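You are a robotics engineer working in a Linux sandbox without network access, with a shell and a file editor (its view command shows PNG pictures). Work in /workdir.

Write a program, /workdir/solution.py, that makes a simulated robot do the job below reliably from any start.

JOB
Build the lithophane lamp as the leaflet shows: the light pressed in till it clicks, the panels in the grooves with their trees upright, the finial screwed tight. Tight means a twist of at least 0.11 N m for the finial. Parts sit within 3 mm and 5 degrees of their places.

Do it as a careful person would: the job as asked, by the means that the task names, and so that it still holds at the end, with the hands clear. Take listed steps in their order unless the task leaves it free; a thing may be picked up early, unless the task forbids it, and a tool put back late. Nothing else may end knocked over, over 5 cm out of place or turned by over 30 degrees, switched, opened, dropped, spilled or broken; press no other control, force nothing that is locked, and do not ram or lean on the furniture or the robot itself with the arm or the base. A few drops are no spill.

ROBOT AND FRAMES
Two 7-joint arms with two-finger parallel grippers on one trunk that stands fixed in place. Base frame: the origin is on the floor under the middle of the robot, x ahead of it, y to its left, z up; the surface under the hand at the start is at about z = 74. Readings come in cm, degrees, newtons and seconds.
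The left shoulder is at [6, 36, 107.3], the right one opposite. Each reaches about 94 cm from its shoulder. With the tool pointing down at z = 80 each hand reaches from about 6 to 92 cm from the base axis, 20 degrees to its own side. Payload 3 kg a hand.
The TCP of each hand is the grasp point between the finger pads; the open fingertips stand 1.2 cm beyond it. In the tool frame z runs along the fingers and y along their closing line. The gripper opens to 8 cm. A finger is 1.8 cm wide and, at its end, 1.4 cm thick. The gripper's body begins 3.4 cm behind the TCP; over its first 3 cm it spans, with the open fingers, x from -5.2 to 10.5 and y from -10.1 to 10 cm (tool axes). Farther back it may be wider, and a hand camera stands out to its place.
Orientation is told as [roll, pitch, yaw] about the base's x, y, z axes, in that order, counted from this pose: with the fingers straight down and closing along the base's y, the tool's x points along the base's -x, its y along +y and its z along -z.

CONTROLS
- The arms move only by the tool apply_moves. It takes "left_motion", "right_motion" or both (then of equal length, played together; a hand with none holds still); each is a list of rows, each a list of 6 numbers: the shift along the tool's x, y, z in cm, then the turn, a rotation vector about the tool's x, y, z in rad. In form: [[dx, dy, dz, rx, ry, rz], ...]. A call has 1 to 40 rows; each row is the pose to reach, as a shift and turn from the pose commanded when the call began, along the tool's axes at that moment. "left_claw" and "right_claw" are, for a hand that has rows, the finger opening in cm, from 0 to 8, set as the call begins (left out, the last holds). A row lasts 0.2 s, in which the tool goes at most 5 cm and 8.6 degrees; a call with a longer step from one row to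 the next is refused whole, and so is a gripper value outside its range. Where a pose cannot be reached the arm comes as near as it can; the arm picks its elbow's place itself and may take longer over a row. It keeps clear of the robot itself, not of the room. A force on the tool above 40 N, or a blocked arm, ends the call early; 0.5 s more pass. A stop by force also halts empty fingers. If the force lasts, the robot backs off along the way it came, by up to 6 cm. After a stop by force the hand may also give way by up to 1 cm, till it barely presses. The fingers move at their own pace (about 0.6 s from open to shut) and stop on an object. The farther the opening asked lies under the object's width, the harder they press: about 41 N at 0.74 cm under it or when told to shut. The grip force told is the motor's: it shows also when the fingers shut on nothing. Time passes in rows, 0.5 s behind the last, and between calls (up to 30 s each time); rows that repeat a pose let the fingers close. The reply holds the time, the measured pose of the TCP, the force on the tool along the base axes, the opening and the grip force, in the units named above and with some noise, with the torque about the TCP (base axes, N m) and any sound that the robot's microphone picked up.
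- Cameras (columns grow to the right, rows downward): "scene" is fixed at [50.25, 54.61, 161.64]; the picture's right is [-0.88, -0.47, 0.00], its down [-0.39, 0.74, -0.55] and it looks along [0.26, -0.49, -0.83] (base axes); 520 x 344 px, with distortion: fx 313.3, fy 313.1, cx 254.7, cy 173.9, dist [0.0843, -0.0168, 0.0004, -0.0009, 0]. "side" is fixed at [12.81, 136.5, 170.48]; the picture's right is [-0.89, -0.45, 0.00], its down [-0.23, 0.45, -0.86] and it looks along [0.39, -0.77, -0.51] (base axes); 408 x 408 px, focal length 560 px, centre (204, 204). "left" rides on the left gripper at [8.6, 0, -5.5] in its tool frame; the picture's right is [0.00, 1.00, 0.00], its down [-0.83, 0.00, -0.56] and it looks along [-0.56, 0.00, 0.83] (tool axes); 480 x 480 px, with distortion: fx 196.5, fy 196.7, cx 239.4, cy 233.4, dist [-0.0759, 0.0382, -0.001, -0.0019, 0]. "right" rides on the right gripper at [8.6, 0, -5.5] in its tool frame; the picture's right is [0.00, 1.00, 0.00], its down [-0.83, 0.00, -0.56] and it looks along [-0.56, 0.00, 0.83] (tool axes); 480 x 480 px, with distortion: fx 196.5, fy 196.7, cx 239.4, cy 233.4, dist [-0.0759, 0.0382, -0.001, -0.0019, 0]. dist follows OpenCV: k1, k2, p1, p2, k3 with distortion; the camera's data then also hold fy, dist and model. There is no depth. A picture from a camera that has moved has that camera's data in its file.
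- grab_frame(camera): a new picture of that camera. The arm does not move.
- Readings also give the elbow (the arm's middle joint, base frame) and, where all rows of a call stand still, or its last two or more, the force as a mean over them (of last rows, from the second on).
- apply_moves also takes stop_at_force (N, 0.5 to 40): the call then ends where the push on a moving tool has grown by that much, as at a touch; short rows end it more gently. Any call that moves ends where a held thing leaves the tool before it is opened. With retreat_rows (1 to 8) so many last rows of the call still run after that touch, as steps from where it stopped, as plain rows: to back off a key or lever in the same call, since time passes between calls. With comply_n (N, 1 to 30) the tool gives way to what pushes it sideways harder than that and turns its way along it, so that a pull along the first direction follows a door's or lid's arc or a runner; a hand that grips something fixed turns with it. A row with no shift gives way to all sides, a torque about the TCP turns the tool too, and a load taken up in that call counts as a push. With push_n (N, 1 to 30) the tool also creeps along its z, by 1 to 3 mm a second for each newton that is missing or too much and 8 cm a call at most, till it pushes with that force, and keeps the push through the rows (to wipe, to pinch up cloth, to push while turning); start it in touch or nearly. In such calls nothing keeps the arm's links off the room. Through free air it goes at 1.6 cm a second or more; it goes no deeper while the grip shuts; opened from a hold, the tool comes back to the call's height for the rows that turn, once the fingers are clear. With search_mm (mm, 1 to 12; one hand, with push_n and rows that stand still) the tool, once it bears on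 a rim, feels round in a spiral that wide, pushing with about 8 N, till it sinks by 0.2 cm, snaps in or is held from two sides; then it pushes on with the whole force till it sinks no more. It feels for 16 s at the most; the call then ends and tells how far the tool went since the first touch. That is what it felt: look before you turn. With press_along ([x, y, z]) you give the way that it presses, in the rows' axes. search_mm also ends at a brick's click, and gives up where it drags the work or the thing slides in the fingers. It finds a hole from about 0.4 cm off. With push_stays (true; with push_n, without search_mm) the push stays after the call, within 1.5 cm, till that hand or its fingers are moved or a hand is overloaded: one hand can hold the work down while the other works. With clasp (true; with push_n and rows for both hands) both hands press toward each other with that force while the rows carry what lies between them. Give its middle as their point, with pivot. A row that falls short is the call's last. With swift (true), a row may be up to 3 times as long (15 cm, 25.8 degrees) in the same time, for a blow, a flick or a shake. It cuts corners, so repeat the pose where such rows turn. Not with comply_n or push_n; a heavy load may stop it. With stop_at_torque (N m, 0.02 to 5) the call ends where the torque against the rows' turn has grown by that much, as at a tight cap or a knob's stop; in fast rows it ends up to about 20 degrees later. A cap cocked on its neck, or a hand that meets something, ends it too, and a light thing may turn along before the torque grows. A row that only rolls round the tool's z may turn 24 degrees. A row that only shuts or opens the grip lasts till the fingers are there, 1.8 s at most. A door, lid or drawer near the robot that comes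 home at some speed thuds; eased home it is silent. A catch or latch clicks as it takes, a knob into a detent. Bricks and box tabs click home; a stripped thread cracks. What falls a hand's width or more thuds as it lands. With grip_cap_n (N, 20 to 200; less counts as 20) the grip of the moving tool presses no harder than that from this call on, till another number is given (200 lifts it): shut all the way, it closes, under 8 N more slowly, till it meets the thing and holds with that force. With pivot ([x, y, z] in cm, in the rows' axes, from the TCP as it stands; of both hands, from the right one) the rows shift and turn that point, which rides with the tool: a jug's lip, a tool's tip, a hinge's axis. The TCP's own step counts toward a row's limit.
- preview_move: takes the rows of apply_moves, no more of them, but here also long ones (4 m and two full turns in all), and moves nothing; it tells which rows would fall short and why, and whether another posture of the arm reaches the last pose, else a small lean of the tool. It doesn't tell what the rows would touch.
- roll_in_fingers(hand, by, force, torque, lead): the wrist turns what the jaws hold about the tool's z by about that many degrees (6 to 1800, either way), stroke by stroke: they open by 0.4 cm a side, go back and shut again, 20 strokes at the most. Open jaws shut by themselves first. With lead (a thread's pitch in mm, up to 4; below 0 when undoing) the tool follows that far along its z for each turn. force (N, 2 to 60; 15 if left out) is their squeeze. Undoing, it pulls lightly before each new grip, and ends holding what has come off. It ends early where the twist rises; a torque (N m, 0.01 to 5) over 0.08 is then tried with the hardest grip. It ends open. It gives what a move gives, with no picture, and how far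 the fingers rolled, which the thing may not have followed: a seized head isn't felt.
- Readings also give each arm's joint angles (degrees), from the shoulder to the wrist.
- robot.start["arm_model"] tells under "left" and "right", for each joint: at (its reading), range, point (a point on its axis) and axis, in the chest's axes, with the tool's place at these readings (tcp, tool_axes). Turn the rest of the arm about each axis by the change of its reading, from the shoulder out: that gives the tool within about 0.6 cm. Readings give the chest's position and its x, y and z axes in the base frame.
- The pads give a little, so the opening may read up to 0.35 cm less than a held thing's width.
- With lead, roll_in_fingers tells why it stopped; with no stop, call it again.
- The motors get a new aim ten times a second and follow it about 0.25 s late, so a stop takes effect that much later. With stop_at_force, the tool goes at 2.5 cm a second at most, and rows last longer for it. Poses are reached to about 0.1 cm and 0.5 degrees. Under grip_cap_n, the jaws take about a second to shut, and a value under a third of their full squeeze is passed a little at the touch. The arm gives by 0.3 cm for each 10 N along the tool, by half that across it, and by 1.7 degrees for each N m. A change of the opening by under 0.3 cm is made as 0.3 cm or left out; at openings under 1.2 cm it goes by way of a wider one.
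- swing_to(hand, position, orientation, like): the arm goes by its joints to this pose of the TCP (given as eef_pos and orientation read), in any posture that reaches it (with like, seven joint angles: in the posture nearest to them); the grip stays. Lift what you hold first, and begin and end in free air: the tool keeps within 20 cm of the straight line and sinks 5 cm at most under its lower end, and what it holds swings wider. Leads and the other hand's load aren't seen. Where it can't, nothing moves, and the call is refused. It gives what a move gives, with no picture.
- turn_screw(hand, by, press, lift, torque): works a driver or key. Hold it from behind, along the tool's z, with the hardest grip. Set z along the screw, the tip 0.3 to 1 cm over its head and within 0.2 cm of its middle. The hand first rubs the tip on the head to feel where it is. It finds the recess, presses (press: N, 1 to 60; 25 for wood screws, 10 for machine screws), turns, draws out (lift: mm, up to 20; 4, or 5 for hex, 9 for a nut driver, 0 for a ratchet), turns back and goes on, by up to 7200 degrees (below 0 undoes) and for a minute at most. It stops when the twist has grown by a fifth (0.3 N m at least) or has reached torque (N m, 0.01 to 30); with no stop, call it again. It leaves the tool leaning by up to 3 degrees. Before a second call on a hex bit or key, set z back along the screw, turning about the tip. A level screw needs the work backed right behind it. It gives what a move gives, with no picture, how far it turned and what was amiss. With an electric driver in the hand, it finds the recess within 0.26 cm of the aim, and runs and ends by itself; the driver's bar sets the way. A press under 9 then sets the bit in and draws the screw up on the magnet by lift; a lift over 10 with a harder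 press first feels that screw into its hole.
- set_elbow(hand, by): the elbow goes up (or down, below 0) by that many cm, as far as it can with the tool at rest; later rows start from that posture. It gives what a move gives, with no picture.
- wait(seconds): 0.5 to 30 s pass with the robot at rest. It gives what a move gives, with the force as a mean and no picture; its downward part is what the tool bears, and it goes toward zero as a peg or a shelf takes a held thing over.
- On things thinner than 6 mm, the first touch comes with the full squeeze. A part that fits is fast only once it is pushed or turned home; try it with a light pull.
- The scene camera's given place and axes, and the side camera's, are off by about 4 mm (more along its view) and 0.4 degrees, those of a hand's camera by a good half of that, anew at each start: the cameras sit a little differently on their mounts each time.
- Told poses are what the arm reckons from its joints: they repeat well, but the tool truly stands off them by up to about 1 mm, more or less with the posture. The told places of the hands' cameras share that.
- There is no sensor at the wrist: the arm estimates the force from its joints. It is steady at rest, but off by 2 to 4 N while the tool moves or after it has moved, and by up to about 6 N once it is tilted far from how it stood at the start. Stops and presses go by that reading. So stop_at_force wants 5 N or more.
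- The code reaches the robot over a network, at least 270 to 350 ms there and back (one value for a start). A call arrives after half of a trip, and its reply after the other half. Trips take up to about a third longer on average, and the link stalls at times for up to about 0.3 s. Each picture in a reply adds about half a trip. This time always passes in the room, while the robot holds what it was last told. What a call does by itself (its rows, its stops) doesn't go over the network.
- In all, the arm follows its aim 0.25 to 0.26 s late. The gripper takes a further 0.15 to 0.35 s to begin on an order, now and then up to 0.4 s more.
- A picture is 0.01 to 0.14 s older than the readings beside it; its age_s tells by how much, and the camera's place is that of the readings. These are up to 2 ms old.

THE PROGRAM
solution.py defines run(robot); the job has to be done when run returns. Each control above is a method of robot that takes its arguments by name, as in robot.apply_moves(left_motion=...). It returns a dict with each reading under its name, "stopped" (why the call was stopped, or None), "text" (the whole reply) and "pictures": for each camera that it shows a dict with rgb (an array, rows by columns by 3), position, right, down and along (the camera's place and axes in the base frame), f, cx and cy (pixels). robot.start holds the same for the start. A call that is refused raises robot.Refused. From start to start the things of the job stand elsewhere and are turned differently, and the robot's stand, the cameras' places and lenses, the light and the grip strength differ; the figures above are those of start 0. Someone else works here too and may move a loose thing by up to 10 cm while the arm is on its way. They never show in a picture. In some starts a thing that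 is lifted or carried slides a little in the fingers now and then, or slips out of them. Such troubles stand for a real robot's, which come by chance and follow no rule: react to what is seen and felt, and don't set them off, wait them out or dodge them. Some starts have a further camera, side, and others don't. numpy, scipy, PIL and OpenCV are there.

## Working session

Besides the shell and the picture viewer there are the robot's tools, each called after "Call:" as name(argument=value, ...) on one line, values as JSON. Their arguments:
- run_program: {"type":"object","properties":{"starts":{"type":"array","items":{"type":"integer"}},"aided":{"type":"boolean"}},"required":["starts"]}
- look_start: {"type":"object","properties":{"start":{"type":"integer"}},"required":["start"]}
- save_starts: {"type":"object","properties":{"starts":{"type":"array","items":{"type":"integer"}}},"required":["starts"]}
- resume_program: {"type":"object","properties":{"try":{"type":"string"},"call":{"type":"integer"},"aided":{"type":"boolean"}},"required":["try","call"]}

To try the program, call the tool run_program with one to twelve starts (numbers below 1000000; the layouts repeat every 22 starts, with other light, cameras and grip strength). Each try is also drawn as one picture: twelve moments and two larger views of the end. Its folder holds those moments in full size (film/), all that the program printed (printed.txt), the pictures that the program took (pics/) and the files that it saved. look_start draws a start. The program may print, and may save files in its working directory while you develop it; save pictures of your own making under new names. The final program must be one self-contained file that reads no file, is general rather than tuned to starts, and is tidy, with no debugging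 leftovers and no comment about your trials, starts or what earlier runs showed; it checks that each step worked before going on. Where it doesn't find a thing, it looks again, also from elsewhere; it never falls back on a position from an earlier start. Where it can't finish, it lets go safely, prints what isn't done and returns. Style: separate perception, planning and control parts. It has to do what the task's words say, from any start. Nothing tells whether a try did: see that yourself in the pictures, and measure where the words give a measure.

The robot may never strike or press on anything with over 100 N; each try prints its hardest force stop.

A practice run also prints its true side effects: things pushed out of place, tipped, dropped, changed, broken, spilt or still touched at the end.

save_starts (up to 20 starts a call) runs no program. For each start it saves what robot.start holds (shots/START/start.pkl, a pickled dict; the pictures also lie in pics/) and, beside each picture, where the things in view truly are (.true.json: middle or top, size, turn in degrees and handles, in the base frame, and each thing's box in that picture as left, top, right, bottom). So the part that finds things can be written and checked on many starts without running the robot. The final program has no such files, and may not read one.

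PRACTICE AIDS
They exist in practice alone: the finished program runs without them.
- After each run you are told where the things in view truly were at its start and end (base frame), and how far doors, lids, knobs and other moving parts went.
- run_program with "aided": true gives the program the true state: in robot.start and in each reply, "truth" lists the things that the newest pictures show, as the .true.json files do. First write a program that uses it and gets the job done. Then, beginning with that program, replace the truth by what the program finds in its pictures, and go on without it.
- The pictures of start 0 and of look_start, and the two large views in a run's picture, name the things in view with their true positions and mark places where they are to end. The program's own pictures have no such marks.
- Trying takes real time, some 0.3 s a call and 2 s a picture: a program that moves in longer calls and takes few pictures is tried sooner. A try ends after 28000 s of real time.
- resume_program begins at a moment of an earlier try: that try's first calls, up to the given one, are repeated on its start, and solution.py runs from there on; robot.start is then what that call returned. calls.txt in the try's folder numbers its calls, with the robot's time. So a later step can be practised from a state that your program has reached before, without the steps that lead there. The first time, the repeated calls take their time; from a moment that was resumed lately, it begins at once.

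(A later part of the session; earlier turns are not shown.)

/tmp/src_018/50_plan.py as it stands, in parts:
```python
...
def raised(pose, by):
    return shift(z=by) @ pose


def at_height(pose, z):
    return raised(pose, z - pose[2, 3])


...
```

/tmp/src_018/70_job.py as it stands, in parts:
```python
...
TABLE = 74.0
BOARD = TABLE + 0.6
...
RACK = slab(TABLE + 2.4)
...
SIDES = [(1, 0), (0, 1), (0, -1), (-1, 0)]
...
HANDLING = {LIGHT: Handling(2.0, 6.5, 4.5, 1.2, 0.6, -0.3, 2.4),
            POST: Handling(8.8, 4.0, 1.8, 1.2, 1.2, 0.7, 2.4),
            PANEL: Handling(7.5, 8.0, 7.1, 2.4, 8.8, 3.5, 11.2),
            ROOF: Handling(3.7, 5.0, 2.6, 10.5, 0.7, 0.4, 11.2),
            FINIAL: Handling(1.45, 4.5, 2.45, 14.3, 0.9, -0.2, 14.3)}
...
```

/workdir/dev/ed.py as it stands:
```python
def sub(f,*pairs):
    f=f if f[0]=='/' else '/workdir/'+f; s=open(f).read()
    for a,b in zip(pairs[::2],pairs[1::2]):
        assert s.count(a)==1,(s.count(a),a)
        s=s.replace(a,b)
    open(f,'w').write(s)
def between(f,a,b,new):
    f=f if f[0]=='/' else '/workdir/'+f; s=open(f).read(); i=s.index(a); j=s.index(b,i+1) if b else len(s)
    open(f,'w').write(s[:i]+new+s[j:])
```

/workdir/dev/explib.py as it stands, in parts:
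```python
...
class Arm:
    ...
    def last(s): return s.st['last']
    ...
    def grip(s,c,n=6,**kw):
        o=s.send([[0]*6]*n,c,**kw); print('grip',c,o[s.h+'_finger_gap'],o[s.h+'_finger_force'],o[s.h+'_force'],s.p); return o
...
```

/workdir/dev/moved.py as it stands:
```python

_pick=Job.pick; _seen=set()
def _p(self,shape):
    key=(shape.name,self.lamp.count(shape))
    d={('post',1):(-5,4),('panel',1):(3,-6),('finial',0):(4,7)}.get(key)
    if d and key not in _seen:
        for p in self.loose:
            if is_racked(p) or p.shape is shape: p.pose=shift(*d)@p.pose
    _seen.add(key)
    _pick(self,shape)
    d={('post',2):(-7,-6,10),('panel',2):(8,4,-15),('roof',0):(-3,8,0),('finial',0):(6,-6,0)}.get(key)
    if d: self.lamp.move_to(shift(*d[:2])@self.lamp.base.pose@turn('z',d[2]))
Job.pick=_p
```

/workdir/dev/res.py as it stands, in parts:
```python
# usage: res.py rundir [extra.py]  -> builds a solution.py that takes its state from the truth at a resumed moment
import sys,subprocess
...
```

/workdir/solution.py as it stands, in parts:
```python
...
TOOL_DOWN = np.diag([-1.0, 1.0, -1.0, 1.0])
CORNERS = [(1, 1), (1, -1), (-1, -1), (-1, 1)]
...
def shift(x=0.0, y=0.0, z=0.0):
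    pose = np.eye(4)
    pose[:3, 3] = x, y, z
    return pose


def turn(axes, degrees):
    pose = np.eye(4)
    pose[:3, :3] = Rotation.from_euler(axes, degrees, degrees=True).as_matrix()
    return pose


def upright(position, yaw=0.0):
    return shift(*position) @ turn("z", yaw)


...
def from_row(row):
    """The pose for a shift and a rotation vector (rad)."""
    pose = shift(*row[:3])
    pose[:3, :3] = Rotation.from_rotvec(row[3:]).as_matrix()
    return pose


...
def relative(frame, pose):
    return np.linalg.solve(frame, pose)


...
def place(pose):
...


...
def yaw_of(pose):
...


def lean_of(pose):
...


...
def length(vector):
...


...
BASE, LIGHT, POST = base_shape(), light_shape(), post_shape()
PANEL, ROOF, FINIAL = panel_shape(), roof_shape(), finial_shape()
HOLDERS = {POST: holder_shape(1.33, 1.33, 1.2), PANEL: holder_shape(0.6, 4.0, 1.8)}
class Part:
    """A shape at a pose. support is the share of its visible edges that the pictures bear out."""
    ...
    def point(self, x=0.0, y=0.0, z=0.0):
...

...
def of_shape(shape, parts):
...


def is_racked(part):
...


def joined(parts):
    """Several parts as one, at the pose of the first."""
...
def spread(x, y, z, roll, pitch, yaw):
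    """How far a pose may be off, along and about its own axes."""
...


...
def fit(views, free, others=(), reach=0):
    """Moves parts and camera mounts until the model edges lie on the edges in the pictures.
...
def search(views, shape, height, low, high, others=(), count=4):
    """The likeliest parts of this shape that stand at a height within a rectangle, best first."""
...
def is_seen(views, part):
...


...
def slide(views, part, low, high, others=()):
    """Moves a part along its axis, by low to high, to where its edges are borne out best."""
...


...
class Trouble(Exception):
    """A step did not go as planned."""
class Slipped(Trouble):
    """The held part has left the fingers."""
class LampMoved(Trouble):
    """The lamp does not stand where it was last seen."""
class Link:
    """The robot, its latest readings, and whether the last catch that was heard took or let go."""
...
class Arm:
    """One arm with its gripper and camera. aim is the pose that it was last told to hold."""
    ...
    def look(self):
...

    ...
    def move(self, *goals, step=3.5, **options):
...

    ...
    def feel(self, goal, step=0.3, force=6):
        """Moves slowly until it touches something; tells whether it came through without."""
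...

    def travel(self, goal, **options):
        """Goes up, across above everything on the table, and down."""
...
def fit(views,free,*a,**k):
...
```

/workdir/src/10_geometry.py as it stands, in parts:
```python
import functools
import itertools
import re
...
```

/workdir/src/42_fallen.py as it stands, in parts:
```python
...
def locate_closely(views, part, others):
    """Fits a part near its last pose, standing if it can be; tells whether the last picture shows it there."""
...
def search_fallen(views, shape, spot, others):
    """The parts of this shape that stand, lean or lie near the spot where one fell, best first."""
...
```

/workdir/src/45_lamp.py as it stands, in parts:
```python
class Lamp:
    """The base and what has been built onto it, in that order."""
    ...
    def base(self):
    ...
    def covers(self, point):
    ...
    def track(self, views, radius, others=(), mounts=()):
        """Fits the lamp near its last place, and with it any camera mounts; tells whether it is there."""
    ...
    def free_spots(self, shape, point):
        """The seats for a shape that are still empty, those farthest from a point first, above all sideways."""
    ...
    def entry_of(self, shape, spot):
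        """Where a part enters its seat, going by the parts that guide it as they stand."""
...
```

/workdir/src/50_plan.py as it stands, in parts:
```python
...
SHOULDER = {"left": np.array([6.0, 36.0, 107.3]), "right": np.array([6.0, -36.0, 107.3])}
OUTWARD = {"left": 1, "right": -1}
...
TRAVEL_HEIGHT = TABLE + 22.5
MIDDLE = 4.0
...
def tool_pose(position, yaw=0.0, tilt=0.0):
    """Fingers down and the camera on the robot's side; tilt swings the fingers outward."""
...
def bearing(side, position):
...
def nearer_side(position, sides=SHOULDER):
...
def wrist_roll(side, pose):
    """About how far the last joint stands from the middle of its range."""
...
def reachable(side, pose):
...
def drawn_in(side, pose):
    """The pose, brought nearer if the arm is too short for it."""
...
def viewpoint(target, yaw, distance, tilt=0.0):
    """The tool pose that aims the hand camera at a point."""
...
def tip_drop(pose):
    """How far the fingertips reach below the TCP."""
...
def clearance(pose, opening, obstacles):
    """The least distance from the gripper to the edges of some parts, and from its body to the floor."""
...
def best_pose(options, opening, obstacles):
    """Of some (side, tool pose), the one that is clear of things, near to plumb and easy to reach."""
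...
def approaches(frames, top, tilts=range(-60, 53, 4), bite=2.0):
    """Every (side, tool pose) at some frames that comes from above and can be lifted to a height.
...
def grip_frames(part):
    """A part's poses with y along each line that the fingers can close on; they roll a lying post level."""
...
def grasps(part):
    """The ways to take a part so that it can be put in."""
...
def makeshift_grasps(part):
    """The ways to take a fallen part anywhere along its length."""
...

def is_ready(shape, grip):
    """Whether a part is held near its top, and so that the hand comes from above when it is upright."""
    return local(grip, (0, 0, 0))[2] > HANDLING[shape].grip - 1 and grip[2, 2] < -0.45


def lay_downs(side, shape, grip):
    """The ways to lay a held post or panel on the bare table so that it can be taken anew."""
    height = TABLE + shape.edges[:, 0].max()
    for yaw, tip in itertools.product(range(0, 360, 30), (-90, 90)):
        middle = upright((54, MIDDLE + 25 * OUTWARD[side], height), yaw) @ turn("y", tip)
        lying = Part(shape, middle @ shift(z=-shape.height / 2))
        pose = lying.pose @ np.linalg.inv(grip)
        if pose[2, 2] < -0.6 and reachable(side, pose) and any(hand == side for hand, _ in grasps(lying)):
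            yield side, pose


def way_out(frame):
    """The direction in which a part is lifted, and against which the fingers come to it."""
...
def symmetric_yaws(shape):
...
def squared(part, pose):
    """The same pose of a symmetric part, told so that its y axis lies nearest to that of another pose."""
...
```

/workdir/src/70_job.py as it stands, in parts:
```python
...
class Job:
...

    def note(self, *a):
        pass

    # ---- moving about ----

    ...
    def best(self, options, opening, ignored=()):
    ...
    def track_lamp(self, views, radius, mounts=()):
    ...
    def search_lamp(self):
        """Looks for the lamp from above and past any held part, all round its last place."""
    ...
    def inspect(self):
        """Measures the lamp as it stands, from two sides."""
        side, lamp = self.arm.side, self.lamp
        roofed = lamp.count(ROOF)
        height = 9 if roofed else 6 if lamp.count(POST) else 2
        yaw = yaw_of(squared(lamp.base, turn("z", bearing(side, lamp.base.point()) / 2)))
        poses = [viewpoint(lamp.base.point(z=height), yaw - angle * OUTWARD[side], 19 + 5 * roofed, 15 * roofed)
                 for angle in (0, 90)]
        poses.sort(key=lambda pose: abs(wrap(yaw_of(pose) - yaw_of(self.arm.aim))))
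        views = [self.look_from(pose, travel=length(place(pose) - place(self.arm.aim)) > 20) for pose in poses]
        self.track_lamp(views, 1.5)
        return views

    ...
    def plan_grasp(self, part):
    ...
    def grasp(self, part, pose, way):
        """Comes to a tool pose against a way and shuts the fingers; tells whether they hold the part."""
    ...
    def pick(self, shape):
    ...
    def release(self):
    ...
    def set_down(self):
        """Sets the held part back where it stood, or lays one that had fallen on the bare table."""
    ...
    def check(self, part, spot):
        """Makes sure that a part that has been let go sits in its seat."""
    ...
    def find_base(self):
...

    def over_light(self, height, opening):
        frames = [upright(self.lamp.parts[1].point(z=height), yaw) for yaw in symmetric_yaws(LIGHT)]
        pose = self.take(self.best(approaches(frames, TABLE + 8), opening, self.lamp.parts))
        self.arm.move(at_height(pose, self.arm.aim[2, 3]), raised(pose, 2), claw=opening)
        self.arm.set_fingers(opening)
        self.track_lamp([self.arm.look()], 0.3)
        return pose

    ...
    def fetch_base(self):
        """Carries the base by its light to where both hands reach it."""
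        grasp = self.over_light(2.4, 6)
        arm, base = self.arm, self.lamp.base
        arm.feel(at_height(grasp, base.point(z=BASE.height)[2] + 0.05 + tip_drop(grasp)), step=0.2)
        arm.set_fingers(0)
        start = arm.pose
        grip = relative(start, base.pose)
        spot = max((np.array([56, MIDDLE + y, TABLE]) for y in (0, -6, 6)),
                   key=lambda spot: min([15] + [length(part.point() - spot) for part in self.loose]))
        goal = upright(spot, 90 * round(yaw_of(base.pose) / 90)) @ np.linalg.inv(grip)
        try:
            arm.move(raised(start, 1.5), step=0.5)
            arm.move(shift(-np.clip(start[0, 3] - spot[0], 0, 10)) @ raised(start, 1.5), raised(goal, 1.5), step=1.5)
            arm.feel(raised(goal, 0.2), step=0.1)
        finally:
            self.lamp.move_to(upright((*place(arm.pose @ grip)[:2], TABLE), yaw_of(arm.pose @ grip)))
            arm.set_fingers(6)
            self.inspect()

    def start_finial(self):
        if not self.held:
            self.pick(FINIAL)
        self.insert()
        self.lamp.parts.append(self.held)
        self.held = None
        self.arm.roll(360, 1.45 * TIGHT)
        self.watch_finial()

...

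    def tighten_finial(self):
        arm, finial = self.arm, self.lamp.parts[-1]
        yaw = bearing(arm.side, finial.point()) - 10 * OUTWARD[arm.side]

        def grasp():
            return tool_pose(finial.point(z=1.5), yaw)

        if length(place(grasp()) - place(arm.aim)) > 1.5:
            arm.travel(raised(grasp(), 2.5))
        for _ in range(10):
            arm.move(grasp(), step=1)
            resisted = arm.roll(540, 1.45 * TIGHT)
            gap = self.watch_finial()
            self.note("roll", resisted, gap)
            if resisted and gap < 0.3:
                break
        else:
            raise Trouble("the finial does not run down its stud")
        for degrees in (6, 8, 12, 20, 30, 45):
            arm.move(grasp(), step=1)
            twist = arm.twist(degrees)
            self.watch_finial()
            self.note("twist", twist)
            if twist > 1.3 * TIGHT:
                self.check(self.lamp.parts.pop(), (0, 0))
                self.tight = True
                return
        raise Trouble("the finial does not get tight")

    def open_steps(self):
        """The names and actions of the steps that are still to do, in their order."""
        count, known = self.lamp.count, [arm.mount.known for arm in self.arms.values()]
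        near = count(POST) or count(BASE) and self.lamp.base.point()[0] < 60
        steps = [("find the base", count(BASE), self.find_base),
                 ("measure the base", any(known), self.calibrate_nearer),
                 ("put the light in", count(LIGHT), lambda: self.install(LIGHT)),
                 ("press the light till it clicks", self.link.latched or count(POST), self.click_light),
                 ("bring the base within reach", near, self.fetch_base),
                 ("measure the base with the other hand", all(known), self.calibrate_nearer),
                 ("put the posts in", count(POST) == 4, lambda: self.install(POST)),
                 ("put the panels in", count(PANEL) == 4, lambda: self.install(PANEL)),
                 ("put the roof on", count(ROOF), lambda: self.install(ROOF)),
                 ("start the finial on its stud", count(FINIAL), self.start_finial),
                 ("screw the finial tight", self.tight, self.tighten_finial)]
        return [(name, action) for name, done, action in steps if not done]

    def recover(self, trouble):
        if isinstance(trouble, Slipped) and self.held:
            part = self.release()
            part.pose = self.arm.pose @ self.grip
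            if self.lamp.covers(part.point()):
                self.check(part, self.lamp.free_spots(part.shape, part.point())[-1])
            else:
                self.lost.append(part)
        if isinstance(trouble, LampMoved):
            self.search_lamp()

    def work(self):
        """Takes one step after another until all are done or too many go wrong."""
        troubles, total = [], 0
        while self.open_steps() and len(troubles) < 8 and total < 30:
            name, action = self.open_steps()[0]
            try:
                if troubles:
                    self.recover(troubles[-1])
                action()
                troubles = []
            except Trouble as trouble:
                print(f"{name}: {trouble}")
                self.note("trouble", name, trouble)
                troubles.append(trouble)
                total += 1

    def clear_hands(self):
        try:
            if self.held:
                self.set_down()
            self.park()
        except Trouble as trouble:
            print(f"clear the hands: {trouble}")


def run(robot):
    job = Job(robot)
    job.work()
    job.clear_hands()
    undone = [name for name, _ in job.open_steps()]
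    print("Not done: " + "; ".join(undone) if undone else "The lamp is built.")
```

```bash
cd /workdir && python - <<'E'
exec(open('dev/ed.py').read())
sub('src/70_job.py','''        self.track_lamp(views, 1.5)
        slide(views, finial''','''        self.track_lamp(views, 2.4)
        slide(views, finial''')
sub('src/10_geometry.py','import functools\n','''"""Builds the lithophane lamp: the light, four posts, four panels, the roof and the finial.

Perception fits edge models of the parts to pictures from the hand cameras. Planning chooses tool
poses that are within reach and clear of the known parts. Control moves one arm at a time, and by
feel wherever it may touch. The job takes the leaflet's steps in order, checks each of them, and
looks again and repeats a step when a part has slipped or been moved.
"""

import functools
''')
E
cat > dev/final.sh <<'E'
cd /workdir && cat src/[0-8]*.py | python -c "
import sys,re
s=sys.stdin.read()
s=s.replace('    def note(self, *a):\n        pass\n\n','')
s=re.sub(r'(?m)^ *self\.note\(.*\n','',s)
assert 'note(' not in s
compile(s,'s','exec'); open('solution.py','w').write(s)"
E
sh dev/final.sh; awk 'length>120{print FILENAME":"FNR": "$0}' src/*.py; sed -n '/^# The job/,$p' solution.py | sed -n 1,330p
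```

```text
src/42_fallen.py:44:         for way, (x, y, z) in itertools.zip_longest(ways, np.round((points + lift) / self.CELL).astype(int), fillvalue=-1):
src/42_fallen.py:58:         trial = Part(part.shape, part.pose @ middle @ from_row(shaker.normal(0, play) * bool(shake)) @ np.linalg.inv(middle))
src/70_job.py:247:         fit(views, {held: spread(0.06 * doubt, 0.05, 0.2, 0.4, 0.5 * doubt, bool(held.shape.symmetry))}, self.lamp.parts)
# The job
# --------------------------------------------------------------------------------------

TIGHT = 0.11


class Job:
    def __init__(self, robot):
        self.link = Link(robot)
        self.arms = {side: Arm(self.link, side) for side in SHOULDER}
        self.arm = self.arms["left"]
        self.lamp = Lamp()
        self.loose, self.lost, self.holders = [], [], []
        self.searches, self.tight, self.disturbed = 0, False, False
        self.held = self.grip = self.origin = None

    @property
    def things(self):
        return self.loose + self.lamp.parts + self.holders

    # ---- moving about ----

    def use(self, side):
        """Parks the other arm and goes on with this one."""
        if self.arm.side != side:
            self.park()
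            self.arm = self.arms[side]

    def park(self):
        self.arm.travel(tool_pose((50, MIDDLE + 35 * OUTWARD[self.arm.side], TABLE + 28)))

    def best(self, options, opening, ignored=()):
        return best_pose(options, opening, [part for part in self.things if part not in ignored])

    def take(self, choice):
        """Goes on with the arm of a chosen (side, tool pose), and gives that pose."""
        if choice is None:
            raise Trouble("no hand can get there")
        self.use(choice[0])
        return choice[1]

    def look_from(self, pose, travel=False):
        arm, claw = self.arm, None if self.held else 8
        while clearance(pose, 8, self.things) < 1.5:
            pose = raised(pose, 1)
        pose = drawn_in(arm.side, pose)
        top = max(pose[2, 3], arm.aim[2, 3])
        if top > arm.aim[2, 3] and arm.gap < 7.5:
            arm.move(at_height(arm.aim, top))
        if travel or lean_of(arm.aim @ TOOL_DOWN) > 25:
            arm.travel(pose, claw=claw)
        else:
            arm.move(at_height(arm.aim, top), at_height(pose, top), pose, claw=claw)
        view = arm.look()
        if self.held:
            view.hand = joined([view.hand, Part(self.held.shape, arm.pose @ self.grip)])
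        return view

    # ---- finding the loose parts ----

    def sweep(self, side, shapes, x=80):
        """Looks over one arm's half of the table, and notes the loose parts of these shapes."""
        self.use(side)
        views = [self.look_from(viewpoint((x, MIDDLE + y * OUTWARD[side], TABLE + 5), 0, 31, 7), travel=True)
                 for y in (34, 20, 6)]
        near, far = sorted(MIDDLE + y * OUTWARD[side] for y in (-8, 56))
        for shape in shapes:
            racked = shape in HOLDERS
            self.remember(shape, search(views, shape, TABLE if shape is BASE else BOARD, (45, near), (93, far),
                                        [RACK] * racked, 7 if racked else 3))

    def missing(self, shape):
        return (4 if shape in HOLDERS else 1) - len(of_shape(shape, self.things))

    def remember(self, shape, found):
        """Keeps the best sightings apart from the lamp, as many as there are such parts left, the nearest first."""
        sightings = found + of_shape(shape, self.loose)
        self.loose = [part for part in self.loose if part.shape is not shape]
        for part in sorted(sightings, key=lambda part: -part.support):
            apart = all(length(part.point() - other.point()) > 3 for other in of_shape(shape, self.loose))
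            if apart and self.missing(shape) and not self.lamp.covers(part.point()):
                self.loose.append(part)
        self.loose.sort(key=lambda part: part.point()[0])

    def look_for(self, lost):
        """Looks all round the place where a part was last."""
        shape, spot = lost.shape, np.r_[lost.point()[:2], BOARD]
        self.use(nearer_side(spot))
        self.searches += 1
        ahead = bearing(self.arm.side, spot) + (0, 20, -20)[self.searches % 3]
        views = [self.look_from(viewpoint(spot + (0, 0, 2), ahead + yaw, 25, tilt), travel=True)
                 for yaw, tilt in ((-45, 0), (-15, 10), (15, -8), (45, 0))]
        if shape in HOLDERS:
            found = search_fallen(views, shape, spot, self.things)
        else:
            found = [part for height in (BOARD, TABLE)
                     for part in search(views, shape, height, spot - 13, spot + 13, self.things)]
        if found:
            self.loose.insert(0, max(found, key=lambda part: part.support))
            self.lost.remove(lost)

    def lose(self, part):
        self.loose.remove(part)
        self.lost.append(part)

    def survey_rack(self):
        """Notes anew where the racked parts stand, since the rack may have been moved with all of them."""
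        self.holders = []
        self.loose = [part for part in self.loose if not is_racked(part)]
        self.sweep(self.arm.side, HOLDERS)

    def find(self, shape):
        """The loose parts of a shape; looks for lost ones first, and everywhere if there is none."""
        self.lost = [part for part in self.lost if self.missing(part.shape)]
        for lost in of_shape(shape, self.lost)[::-1][:self.missing(shape)]:
            self.look_for(lost)
        sides = sorted(self.arms, key=lambda side: side != self.arm.side)
        for x, side in itertools.product((80, 66), sides):
            if not of_shape(shape, self.loose):
                self.sweep(side, [shape], x)
        if not of_shape(shape, self.loose):
            raise Trouble(f"no {shape.name} is to be seen")
        return of_shape(shape, self.loose)

    # ---- measuring the lamp ----

    def track_lamp(self, views, radius, mounts=()):
        if not self.lamp.track(views, radius, [self.held] if self.held else [], mounts):
            raise LampMoved("the lamp is not where it was")

    def search_lamp(self):
        """Looks for the lamp from above and past any held part, all round its last place."""
        for x in (12, 4, 20) if self.held else (0, -8, 8):
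            views = [self.look_from(viewpoint(self.lamp.base.point() + (x, y, 5), 0, 31, 7), travel=True)
                     for y in (-7, 7)]
            if self.lamp.track(views, 13):
                return

    def calibrate(self, side):
        """Finds how this arm's camera is mounted, from pictures of the base all round."""
        self.use(side)
        middle = self.lamp.base.point()
        centre = middle + 3 * inward(side, middle)
        stations = [(0, 20), (0, 10), (80, 10), (-85, 10), (-170, 10), (-170, 21), (-80, 21)]
        poses = [tool_pose(centre + (0, 0, z), bearing(side, middle) + yaw * OUTWARD[side]) for yaw, z in stations]
        self.arm.mount = mount = Mount()
        try:
            self.track_lamp([self.look_from(pose, travel=pose is poses[0]) for pose in poses], 1.0, [mount])
            mount.known = True
        finally:
            self.arm.mount = mount if mount.known else Mount()

    def inspect(self):
        """Measures the lamp as it stands, from two sides."""
        side, lamp = self.arm.side, self.lamp
        roofed = lamp.count(ROOF)
        height = 9 if roofed else 6 if lamp.count(POST) else 2
        yaw = yaw_of(squared(lamp.base, turn("z", bearing(side, lamp.base.point()) / 2)))
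        poses = [viewpoint(lamp.base.point(z=height), yaw - angle * OUTWARD[side], 19 + 5 * roofed, 15 * roofed)
                 for angle in (0, 90)]
        poses.sort(key=lambda pose: abs(wrap(yaw_of(pose) - yaw_of(self.arm.aim))))
        views = [self.look_from(pose, travel=length(place(pose) - place(self.arm.aim)) > 20) for pose in poses]
        self.track_lamp(views, 1.5)
        return views

    # ---- handling a part ----

    def plan_grasp(self, part):
        opening = HANDLING[part.shape].opening
        return (self.best(grasps(part), opening, [part])
                or self.best(makeshift_grasps(part), opening, [part])
                or self.best(makeshift_grasps(part), opening, [part, *self.holders]))

    def next_part(self, shape):
        """The first loose part that a hand can get at; should it give trouble, the others come before it."""
        for part in self.find(shape):
            if self.plan_grasp(part):
                self.loose.sort(key=lambda other: other is part)
                return part
        self.lose(part)
        raise Trouble(f"no hand can get at the {shape.name}")

    def measure(self, part):
        """Looks at a loose part from close by, last from just above where it is to be gripped."""
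        hover = raised(self.take(self.plan_grasp(part)), 4)
        swing = upright(place(hover), -np.copysign(40, wrist_roll(self.arm.side, hover))) @ shift(*-place(hover))
        views = [self.look_from(raised(swing @ hover @ shift(4), 3), travel=True), self.look_from(hover)]
        found = locate_closely(views, part, [other for other in self.things if other is not part])
        if not found:
            self.lose(part)
            if is_racked(part):
                self.survey_rack()
            raise Trouble(f"the {part.shape.name} is not where it was")

    def grasp(self, part, pose, way):
        """Comes to a tool pose against a way and shuts the fingers; tells whether they hold the part."""
        arm, handling, above = self.arm, HANDLING[part.shape], shift(*3 * way) @ pose
        if length(to_row(relative(arm.aim, raised(above, 1))) * (1, 1, 0, 5, 5, 5)) > 2.5:
            arm.travel(raised(above, 1))
        arm.move(above, claw=handling.opening)
        if not is_lying(part.pose):
            arm.feel(pose, step=0.4)
        elif arm.feel(shift(*0.8 * way) @ pose):
            arm.feel(pose, step=0.07)
        if arm.pose[2, 3] < pose[2, 3] + (1.2 if is_lying(part.pose) else 0.4):
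            arm.set_fingers(0)
        if abs(arm.gap - handling.width) < 0.4:
            return True
        arm.set_fingers(handling.opening)
        return False

    def pick(self, shape):
        part = self.next_part(shape)
        self.measure(part)
        pose = self.take(self.plan_grasp(part))
        arm, origin = self.arm, max(grip_frames(part), key=lambda frame: frame[:3, 1] @ pose[:3, 1])
        if not self.grasp(part, pose, way_out(origin)):
            self.lose(part)
            raise Trouble(f"the fingers missed the {shape.name}")
        self.loose.remove(part)
        self.held, self.origin, self.grip = part, origin, relative(arm.pose, origin)
        self.grip[1, 3] = 0
        self.disturbed = lean_of(origin) > 2
        if is_racked(part):
            self.holders.append(Part(HOLDERS[shape], at_height(origin, BOARD)))
        elif shape is POST and lean_of(origin) < 25:
            self.origin = upright(place(origin), yaw_of(origin))  # a leaning post binds in its holder
            arm.move(self.carrying(self.origin), step=0.3)
        arm.move(shift(*3 * way_out(self.origin)) @ arm.aim, step=1)
        arm.move(at_height(arm.aim, TRAVEL_HEIGHT), step=2)

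    def watch_held(self):
        """Measures how the held part sits in the fingers now."""
        arm, held = self.arm, self.held
        if arm.gap < HANDLING[held.shape].width - 0.6:
            raise Slipped(f"the {held.shape.name} has left the fingers")
        views = [arm.look()]
        held.pose = arm.pose @ self.grip
        slide(views, held, -1.5, 0.4, self.lamp.parts)
        doubt = 3 if self.disturbed else 1
        fit(views, {held: spread(0.06 * doubt, 0.05, 0.2, 0.4, 0.5 * doubt, bool(held.shape.symmetry))}, self.lamp.parts)
        if is_seen(views, held):
            self.grip = relative(arm.pose, held.pose)
        held.pose = arm.pose @ self.grip
        return views

    def carrying(self, pose):
        """The tool pose that puts the held part at a pose."""
        return pose @ np.linalg.inv(self.grip)

    def sink(self, entered):
        """How far the tool may go down from the pose at which the held part enters its seat."""
        handling = HANDLING[self.held.shape]
        lowest = self.lamp.base.point(z=handling.rim)[2] + 0.15 + tip_drop(entered)
        return min(handling.depth - 0.05, entered[2, 3] - lowest)

    def plan_insertion(self):
        """The first free seat that the held part can be put into as it is gripped, and its pose on entering."""
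        lamp, side, shape = self.lamp, self.arm.side, self.held.shape
        for spot in lamp.free_spots(shape, SHOULDER[side]):
            ways = [self.carrying(lamp.entry_of(shape, spot) @ turn("z", yaw)) for yaw in symmetric_yaws(shape)]
            choice = best_pose([(side, raised(pose, -self.sink(pose))) for pose in ways if reachable(side, pose)],
                               0, self.loose if shape in (LIGHT, FINIAL) else self.things)
            if choice and is_ready(shape, self.grip):
                return spot, at_height(choice[1], ways[0][2, 3]) @ self.grip
        self.set_down()
        raise Trouble(f"the {shape.name} cannot be put in as it is gripped")

    def insert(self):
        """Lowers the held part into a seat and tells which; where it meets a rim, it lifts it and aims anew."""
        arm, lamp, shape = self.arm, self.lamp, self.held.shape
        spot, facing = self.plan_insertion()
        hover = self.carrying(raised(facing, 2.2))
        arm.travel(at_height(hover, TRAVEL_HEIGHT))
        arm.feel(hover, step=0.5)
        for nudge in [(0, 0), (0, 0), *(0.12 * np.array(SIDES)), *(0.2 * np.array(CORNERS))]:
            self.track_lamp(self.watch_held(), 0.5)
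            entry = Part(shape, lamp.entry_of(shape, spot) @ shift(*nudge))
            entered = self.carrying(squared(entry, facing))
            arm.feel(raised(entered, 0.5), step=0.4)
            sink = self.sink(entered)
            if arm.feel(raised(entered, -min(sink, 1.5)), step=0.15) and sink > 1.5:
                arm.feel(raised(entered, -sink), step=0.4)
            self.track_lamp(self.watch_held(), 0.3)
            sunk = entry.point()[2] - self.held.point()[2]
            if sunk > HANDLING[shape].enough:
                return spot
            arm.move(raised(arm.aim, max(sunk, 0) + 1), step=1)
        raise Trouble(f"the {shape.name} does not go in")

    def release(self):
        part, self.held = self.held, None
        self.arm.set_fingers(HANDLING[part.shape].opening)
        return part

    def set_down(self):
        """Sets the held part back where it stood, or lays one that had fallen on the bare table."""
        goal = self.carrying(self.origin)
        if lean_of(self.origin) > 30:
            choice = self.best(lay_downs(self.arm.side, self.held.shape, self.grip), 8)
            goal = choice[1] if choice else goal
        self.arm.travel(raised(goal, 3))
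        self.arm.feel(goal)
        self.held.pose = goal @ self.grip
        self.loose.insert(0, self.release())

    def check(self, part, spot):
        """Makes sure that a part that has been let go sits in its seat."""
        lamp = self.lamp
        part.pose = raised(lamp.entry_of(part.shape, spot), -HANDLING[part.shape].depth)
        lamp.parts.append(part)
        try:
            views = self.inspect()
        except LampMoved:
            self.search_lamp()
            views = self.inspect()
        lamp.refine(views)
        slide(views, part, -0.2, HANDLING[part.shape].depth + 0.3, lamp.parts)
        error = length(part.point() - place(lamp.seat_of(part.shape, spot)))
        if not is_seen(views, part) or error > 0.5:
            lamp.parts.remove(part)
            self.loose.insert(0, part)
            raise Trouble(f"the {part.shape.name} does not sit in its place")

    # ---- the steps ----

    def find_base(self):
        if not self.loose:
            for side in ("right", "left"):
                self.sweep(side, (BASE, *HANDLING))
```

```bash
cd /workdir && cp -r src /tmp/src_bak2 && cat >> src/45_lamp.py <<'E'
class Bench:
    """What is known of the table: the lamp, the loose parts, emptied holders, and where parts were lost."""

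    def __init__(self):
        self.lamp, self.loose, self.holders, self.lost = Lamp(), [], [], []

    def things(self, *but):
        return [part for part in self.loose + self.lamp.parts + self.holders if part not in but]

    def missing(self, shape):
        return (4 if shape in HOLDERS else 1) - len(of_shape(shape, self.things()))

    def remember(self, shape, found):
        """Keeps the best sightings apart from the lamp, as many as there are such parts left, the nearest first."""
        sightings = found + of_shape(shape, self.loose)
        self.loose = [part for part in self.loose if part.shape is not shape]
        for part in sorted(sightings, key=lambda part: -part.support):
            apart = all(length(part.point() - other.point()) > 3 for other in of_shape(shape, self.loose))
            if apart and self.missing(shape) and not self.lamp.covers(part.point()):
                self.loose.append(part)
        self.loose.sort(key=lambda part: part.point()[0])

    def lose(self, part):
        self.loose.remove(part)
        self.lost.insert(0, part)

    def forget_rack(self):
        self.loose, self.holders = [part for part in self.loose if not is_racked(part)], []


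E
python - <<'E'
exec(open('dev/ed.py').read())
sub('src/42_fallen.py','''        for way, (x, y, z) in itertools.zip_longest(ways, np.round((points + lift) / self.CELL).astype(int), fillvalue=-1):
''','''        cells = np.round((points + lift) / self.CELL).astype(int)
        for way, (x, y, z) in itertools.zip_longest(ways, cells, fillvalue=-1):  # the last layer holds the colour
''','''        trial = Part(part.shape, part.pose @ middle @ from_row(shaker.normal(0, play) * bool(shake)) @ np.linalg.inv(middle))
''','''        jolt = from_row(shaker.normal(0, play) * bool(shake))
        trial = Part(part.shape, part.pose @ middle @ jolt @ np.linalg.inv(middle))
''')
sub('src/50_plan.py','''def is_ready(''','''def plan_grasp(bench, part):
    """The best (side, tool pose) to take a loose part, if there is any."""
    opening = HANDLING[part.shape].opening
    return (best_pose(grasps(part), opening, bench.things(part))
            or best_pose(makeshift_grasps(part), opening, bench.things(part))
            or best_pose(makeshift_grasps(part), opening, bench.things(part, *bench.holders)))


def is_ready(''','''def lay_downs(''','''def sink_of(lamp, shape, entered):
    """How far the tool may go down from the pose at which a held part enters its seat."""
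    lowest = lamp.base.point(z=HANDLING[shape].rim)[2] + 0.15 + tip_drop(entered)
    return min(HANDLING[shape].depth - 0.05, entered[2, 3] - lowest)


def plan_insertion(bench, side, shape, grip):
    """The first free seat that a part can be put into as it is gripped, and its pose on entering, if there is any."""
    lamp, obstacles = bench.lamp, bench.loose if shape in (LIGHT, FINIAL) else bench.things()
    for spot in lamp.free_spots(shape, SHOULDER[side]):
        ways = [lamp.entry_of(shape, spot) @ turn("z", yaw) @ np.linalg.inv(grip) for yaw in symmetric_yaws(shape)]
        ends = [(side, raised(pose, -sink_of(lamp, shape, pose))) for pose in ways if reachable(side, pose)]
        choice = best_pose(ends, 0, obstacles)
        if choice and is_ready(shape, grip):
            return spot, at_height(choice[1], ways[0][2, 3]) @ grip
    return None


def lay_downs(''')
open('src/65_scout.py','w').write('''class Scout:
    """Carries the hand cameras about, to find the loose parts and to measure the lamp."""

    def __init__(self, robot):
        self.link, self.bench = Link(robot), Bench()
        self.lamp = self.bench.lamp
        self.arms = {side: Arm(self.link, side) for side in SHOULDER}
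        self.arm = self.arms["left"]
        self.held = None
        self.grip = None  # the pose of the held part in the tool's frame
        self.search_yaws = itertools.cycle((20, -20, 0))

    def note(self, *a):
        pass

    def use(self, side):
        """Parks the other arm and goes on with this one."""
        if self.arm.side != side:
            self.park()
            self.arm = self.arms[side]

    def park(self):
        self.arm.travel(tool_pose((50, MIDDLE + 35 * OUTWARD[self.arm.side], TABLE + 28)))

    def take(self, choice):
        """Goes on with the arm of a chosen (side, tool pose), and gives that pose."""
        if choice is None:
            raise Trouble("no hand can get there")
        self.use(choice[0])
        return choice[1]

    def look_from(self, pose, travel=False):
        """Takes a picture from a tool pose, or from as near to it as is free and within reach."""
        arm, claw = self.arm, None if self.held else 8
        while clearance(pose, 8, self.bench.things()) < 1.5:
            pose = raised(pose, 1)
        pose = drawn_in(arm.side, pose)
        top = max(pose[2, 3], arm.aim[2, 3])
        if top > arm.aim[2, 3] and arm.gap < 7.5:
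            arm.move(at_height(arm.aim, top))
        if travel or lean_of(arm.aim @ TOOL_DOWN) > 25:
            arm.travel(pose, claw=claw)
        else:
            arm.move(at_height(arm.aim, top), at_height(pose, top), pose, claw=claw)
        view = arm.look()
        if self.held:
            view.hand = joined([view.hand, Part(self.held.shape, arm.pose @ self.grip)])
        return view

    def sweep(self, side, shapes, x=80):
        """Looks over one arm's half of the table, and notes the loose parts of these shapes."""
        self.use(side)
        views = [self.look_from(viewpoint((x, MIDDLE + y * OUTWARD[side], TABLE + 5), 0, 31, 7), travel=True)
                 for y in (34, 20, 6)]
        near, far = sorted(MIDDLE + y * OUTWARD[side] for y in (-8, 56))
        for shape in shapes:
            racked, height = shape in HOLDERS, TABLE if shape is BASE else BOARD
            found = search(views, shape, height, (45, near), (93, far), [RACK] * racked, 7 if racked else 3)
            self.bench.remember(shape, found)

    def look_for(self, lost):
        """Looks all round the place where a part was last."""
        bench, shape, spot = self.bench, lost.shape, np.r_[lost.point()[:2], BOARD]
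        self.use(nearer_side(spot))
        ahead = bearing(self.arm.side, spot) + next(self.search_yaws)
        views = [self.look_from(viewpoint(spot + (0, 0, 2), ahead + yaw, 25, tilt), travel=True)
                 for yaw, tilt in ((-45, 0), (-15, 10), (15, -8), (45, 0))]
        if shape in HOLDERS:
            found = search_fallen(views, shape, spot, bench.things())
        else:
            found = [part for height in (BOARD, TABLE)
                     for part in search(views, shape, height, spot - 13, spot + 13, bench.things())]
        if found:
            bench.loose.insert(0, max(found, key=lambda part: part.support))
            bench.lost.remove(lost)
            self.note("found", bench.loose[0])

    def find(self, shape):
        """The loose parts of a shape; looks for lost ones first, and everywhere if there is none."""
        bench = self.bench
        bench.lost = [part for part in bench.lost if bench.missing(part.shape)]
        for lost in of_shape(shape, bench.lost):
            if bench.missing(shape):
                self.look_for(lost)
        for x, side in itertools.product((80, 66), sorted(self.arms, key=lambda side: side != self.arm.side)):
            if not of_shape(shape, bench.loose):
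                self.sweep(side, [shape], x)
        if not of_shape(shape, bench.loose):
            raise Trouble(f"no {shape.name} is to be seen")
        return of_shape(shape, bench.loose)

    def measure(self, part):
        """Looks at a loose part from close by, last from just above where it is to be gripped."""
        hover = raised(self.take(plan_grasp(self.bench, part)), 4)
        swing = upright(place(hover), -np.copysign(40, wrist_roll(self.arm.side, hover))) @ shift(*-place(hover))
        views = [self.look_from(raised(swing @ hover @ shift(4), 3), travel=True), self.look_from(hover)]
        found = locate_closely(views, part, self.bench.things(part))
        self.note("measure", part)
        if not found:
            self.bench.lose(part)
            if is_racked(part):
                self.bench.forget_rack()
                self.sweep(self.arm.side, HOLDERS)
            raise Trouble(f"the {part.shape.name} is not where it was")

    def track_lamp(self, views, radius, mounts=()):
        if not self.lamp.track(views, radius, [self.held] if self.held else [], mounts):
            raise LampMoved("the lamp is not where it was")

''')
s=open('src/70_job.py').read()
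def cut(a,b): return s[s.index(a):s.index(b)]
open('src/65_scout.py','a').write(cut('    def search_lamp(','    # ---- handling a part')+'\n')
open('src/67_handler.py','w').write('''class Handler(Scout):
    """Picks parts up and puts them in."""

    def __init__(self, robot):
        super().__init__(robot)
        self.origin = None  # the pose from which the held part was lifted
        self.disturbed = False  # whether it had been leaning or lying

    def carrying(self, pose):
        """The tool pose that puts the held part at a pose."""
        return pose @ np.linalg.inv(self.grip)

    def next_part(self, shape):
        """The first loose part that a hand can get at; should it give trouble, the others come before it."""
        parts = self.find(shape)
        for part in parts:
            if plan_grasp(self.bench, part):
                self.bench.loose.sort(key=lambda other: other is part)
                return part
        self.bench.lose(parts[-1])
        raise Trouble(f"no hand can get at the {shape.name}")

'''+cut('    def grasp(self','    def pick(')+'''    def pick(self, shape):
        """Finds, measures, grips and lifts a part of a shape."""
        bench, part = self.bench, self.next_part(shape)
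        self.measure(part)
        pose = self.take(plan_grasp(bench, part))
        arm, origin = self.arm, max(grip_frames(part), key=lambda frame: frame[:3, 1] @ pose[:3, 1])
        if not self.grasp(part, pose, way_out(origin)):
            bench.lose(part)
            raise Trouble(f"the fingers missed the {shape.name}")
        bench.loose.remove(part)
        self.held, self.origin, self.disturbed = part, origin, lean_of(origin) > 2
        self.grip = relative(arm.pose, origin)
        self.grip[1, 3] = 0  # the fingers centre the part between them
        if is_racked(part):
            bench.holders.append(Part(HOLDERS[shape], at_height(origin, BOARD)))
        elif shape is POST and lean_of(origin) < 25:
            self.origin = upright(place(origin), yaw_of(origin))  # a leaning post binds in its holder
            arm.move(self.carrying(self.origin), step=0.3)
        arm.move(shift(*3 * way_out(self.origin)) @ arm.aim, step=1)
        arm.move(at_height(arm.aim, TRAVEL_HEIGHT), step=2)

    def watch_held(self, radius):
        """Measures how the held part sits in the fingers now, and the lamp within a radius of its last place."""
        arm, held = self.arm, self.held
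        if arm.gap < HANDLING[held.shape].width - 0.6:
            raise Slipped(f"the {held.shape.name} has left the fingers")
        views = [arm.look()]
        held.pose = arm.pose @ self.grip
        slide(views, held, -1.5, 0.4, self.lamp.parts)
        doubt = 3 if self.disturbed else 1
        play = spread(0.06 * doubt, 0.05, 0.2, 0.4, 0.5 * doubt, 1 if held.shape.symmetry else 0)
        fit(views, {held: play}, self.lamp.parts)
        if is_seen(views, held):
            self.grip = relative(arm.pose, held.pose)
        held.pose = arm.pose @ self.grip
        self.track_lamp(views, radius)

    def insert(self):
        """Lowers the held part into a seat and tells which; where it meets a rim, it lifts it and aims anew."""
        arm, lamp, shape = self.arm, self.lamp, self.held.shape
        plan = plan_insertion(self.bench, arm.side, shape, self.grip)
        if plan is None:
            self.set_down()
            raise Trouble(f"the {shape.name} has to be gripped anew")
        spot, facing = plan
        hover = self.carrying(raised(facing, 2.2))
        arm.travel(at_height(hover, TRAVEL_HEIGHT))
        arm.feel(hover, step=0.5)
        for nudge in [(0, 0), (0, 0), *(0.12 * np.array(SIDES)), *(0.2 * np.array(CORNERS))]:
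            self.watch_held(0.5)
            entry = Part(shape, lamp.entry_of(shape, spot) @ shift(*nudge))
            entered = self.carrying(squared(entry, facing))
            arm.feel(raised(entered, 0.5), step=0.4)
            self.note("aim", entry)
            sink = sink_of(lamp, shape, entered)
            if arm.feel(raised(entered, -min(sink, 1.5)), step=0.15) and sink > 1.5:
                arm.feel(raised(entered, -sink), step=0.4)
            self.watch_held(0.3)
            sunk = entry.point()[2] - self.held.point()[2]
            self.note("sunk", sunk)
            if sunk > HANDLING[shape].enough:
                return spot
            arm.move(raised(arm.aim, max(sunk, 0) + 1), step=1)
        raise Trouble(f"the {shape.name} does not go in")

'''+cut('    def release(','    # ---- the steps')+'\n')
sub('src/67_handler.py','self.best(lay_downs(self.arm.side, self.held.shape, self.grip), 8)','best_pose(lay_downs(self.arm.side, self.held.shape, self.grip), 8, self.bench.things())',
'self.loose.insert(0, self.release())','self.bench.loose.insert(0, self.release())','self.loose.insert(0, part)','self.bench.loose.insert(0, part)',
'error > 0.5:','error > (0.5 if part.shape is LIGHT else 0.3):')
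open('src/70_job.py','w').write(s[:s.index('class Job')]+'''class Job(Handler):
    """The leaflet's steps, and what to do when one of them goes wrong."""

    def __init__(self, robot):
        super().__init__(robot)
        self.tight = False

'''+s[s.index('    def find_base('):].replace('self.loose','self.bench.loose'))
sub('src/70_job.py','TIGHT = 0.11\n','TIGHT = 0.11  # N m\nWORK_SPOT = np.array([56.0, MIDDLE, TABLE])\n','self.best(approaches(frames, TABLE + 8), opening, self.lamp.parts)','best_pose(approaches(frames, TABLE + 8), opening, self.bench.loose)',
'(np.array([56, MIDDLE + y, TABLE]) for y','(WORK_SPOT + (0, y, 0) for y','point()[0] < 60','point()[0] < WORK_SPOT[0] + 4',
'''    def over_light(self, height, opening):
''','''    def over_light(self, height, opening):
        """Brings the fingers over the light, and gives the tool pose at a height over its foot."""
''','''    def start_finial(self):
''','''    def start_finial(self):
        """Sets the finial on its stud and turns it till the thread has taken."""
''','''    def tighten_finial(self):
''','''    def tighten_finial(self):
        """Runs the finial down, then turns it on until the measured twist is well over what is asked."""
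''')
between('src/70_job.py','    def recover(','    def work(','''    def recover(self, trouble):
        """Brings what is known up to date after a trouble."""
        if isinstance(trouble, Slipped) and self.held:
            part = self.release()
            part.pose = self.arm.pose @ self.grip
            self.bench.lost[:0] = [Part(part.shape, part.pose), Part(part.shape, self.origin)]
            if self.lamp.covers(part.point()):
                self.check(part, self.lamp.free_spots(part.shape, part.point())[-1])
        if isinstance(trouble, LampMoved):
            self.search_lamp()

''')
between('src/70_job.py','    def clear_hands(','def run(','''    def clear_hands(self):
        """Sets down whatever is still held and takes the hand away."""
        for _ in range(3):
            try:
                if self.held:
                    self.set_down()
                self.park()
                return
            except Trouble as trouble:
                print(f"clear the hands: {trouble}")


''')
for f in ('dev/res.py','dev/moved.py'):
    t=open(f).read().replace('self.loose','self.bench.loose').replace('self.lost','self.bench.lost'); open(f,'w').write(t)
E
sh dev/final.sh; awk 'length>120{print FILENAME":"FNR": "$0}' solution.py; grep -n "self\.\(loose\|lost\|things\|holders\|best\|lose\|missing\|sink\)\b" src/6*.py src/70*.py; sh dev/mk.sh
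```

```text
(no output)
```

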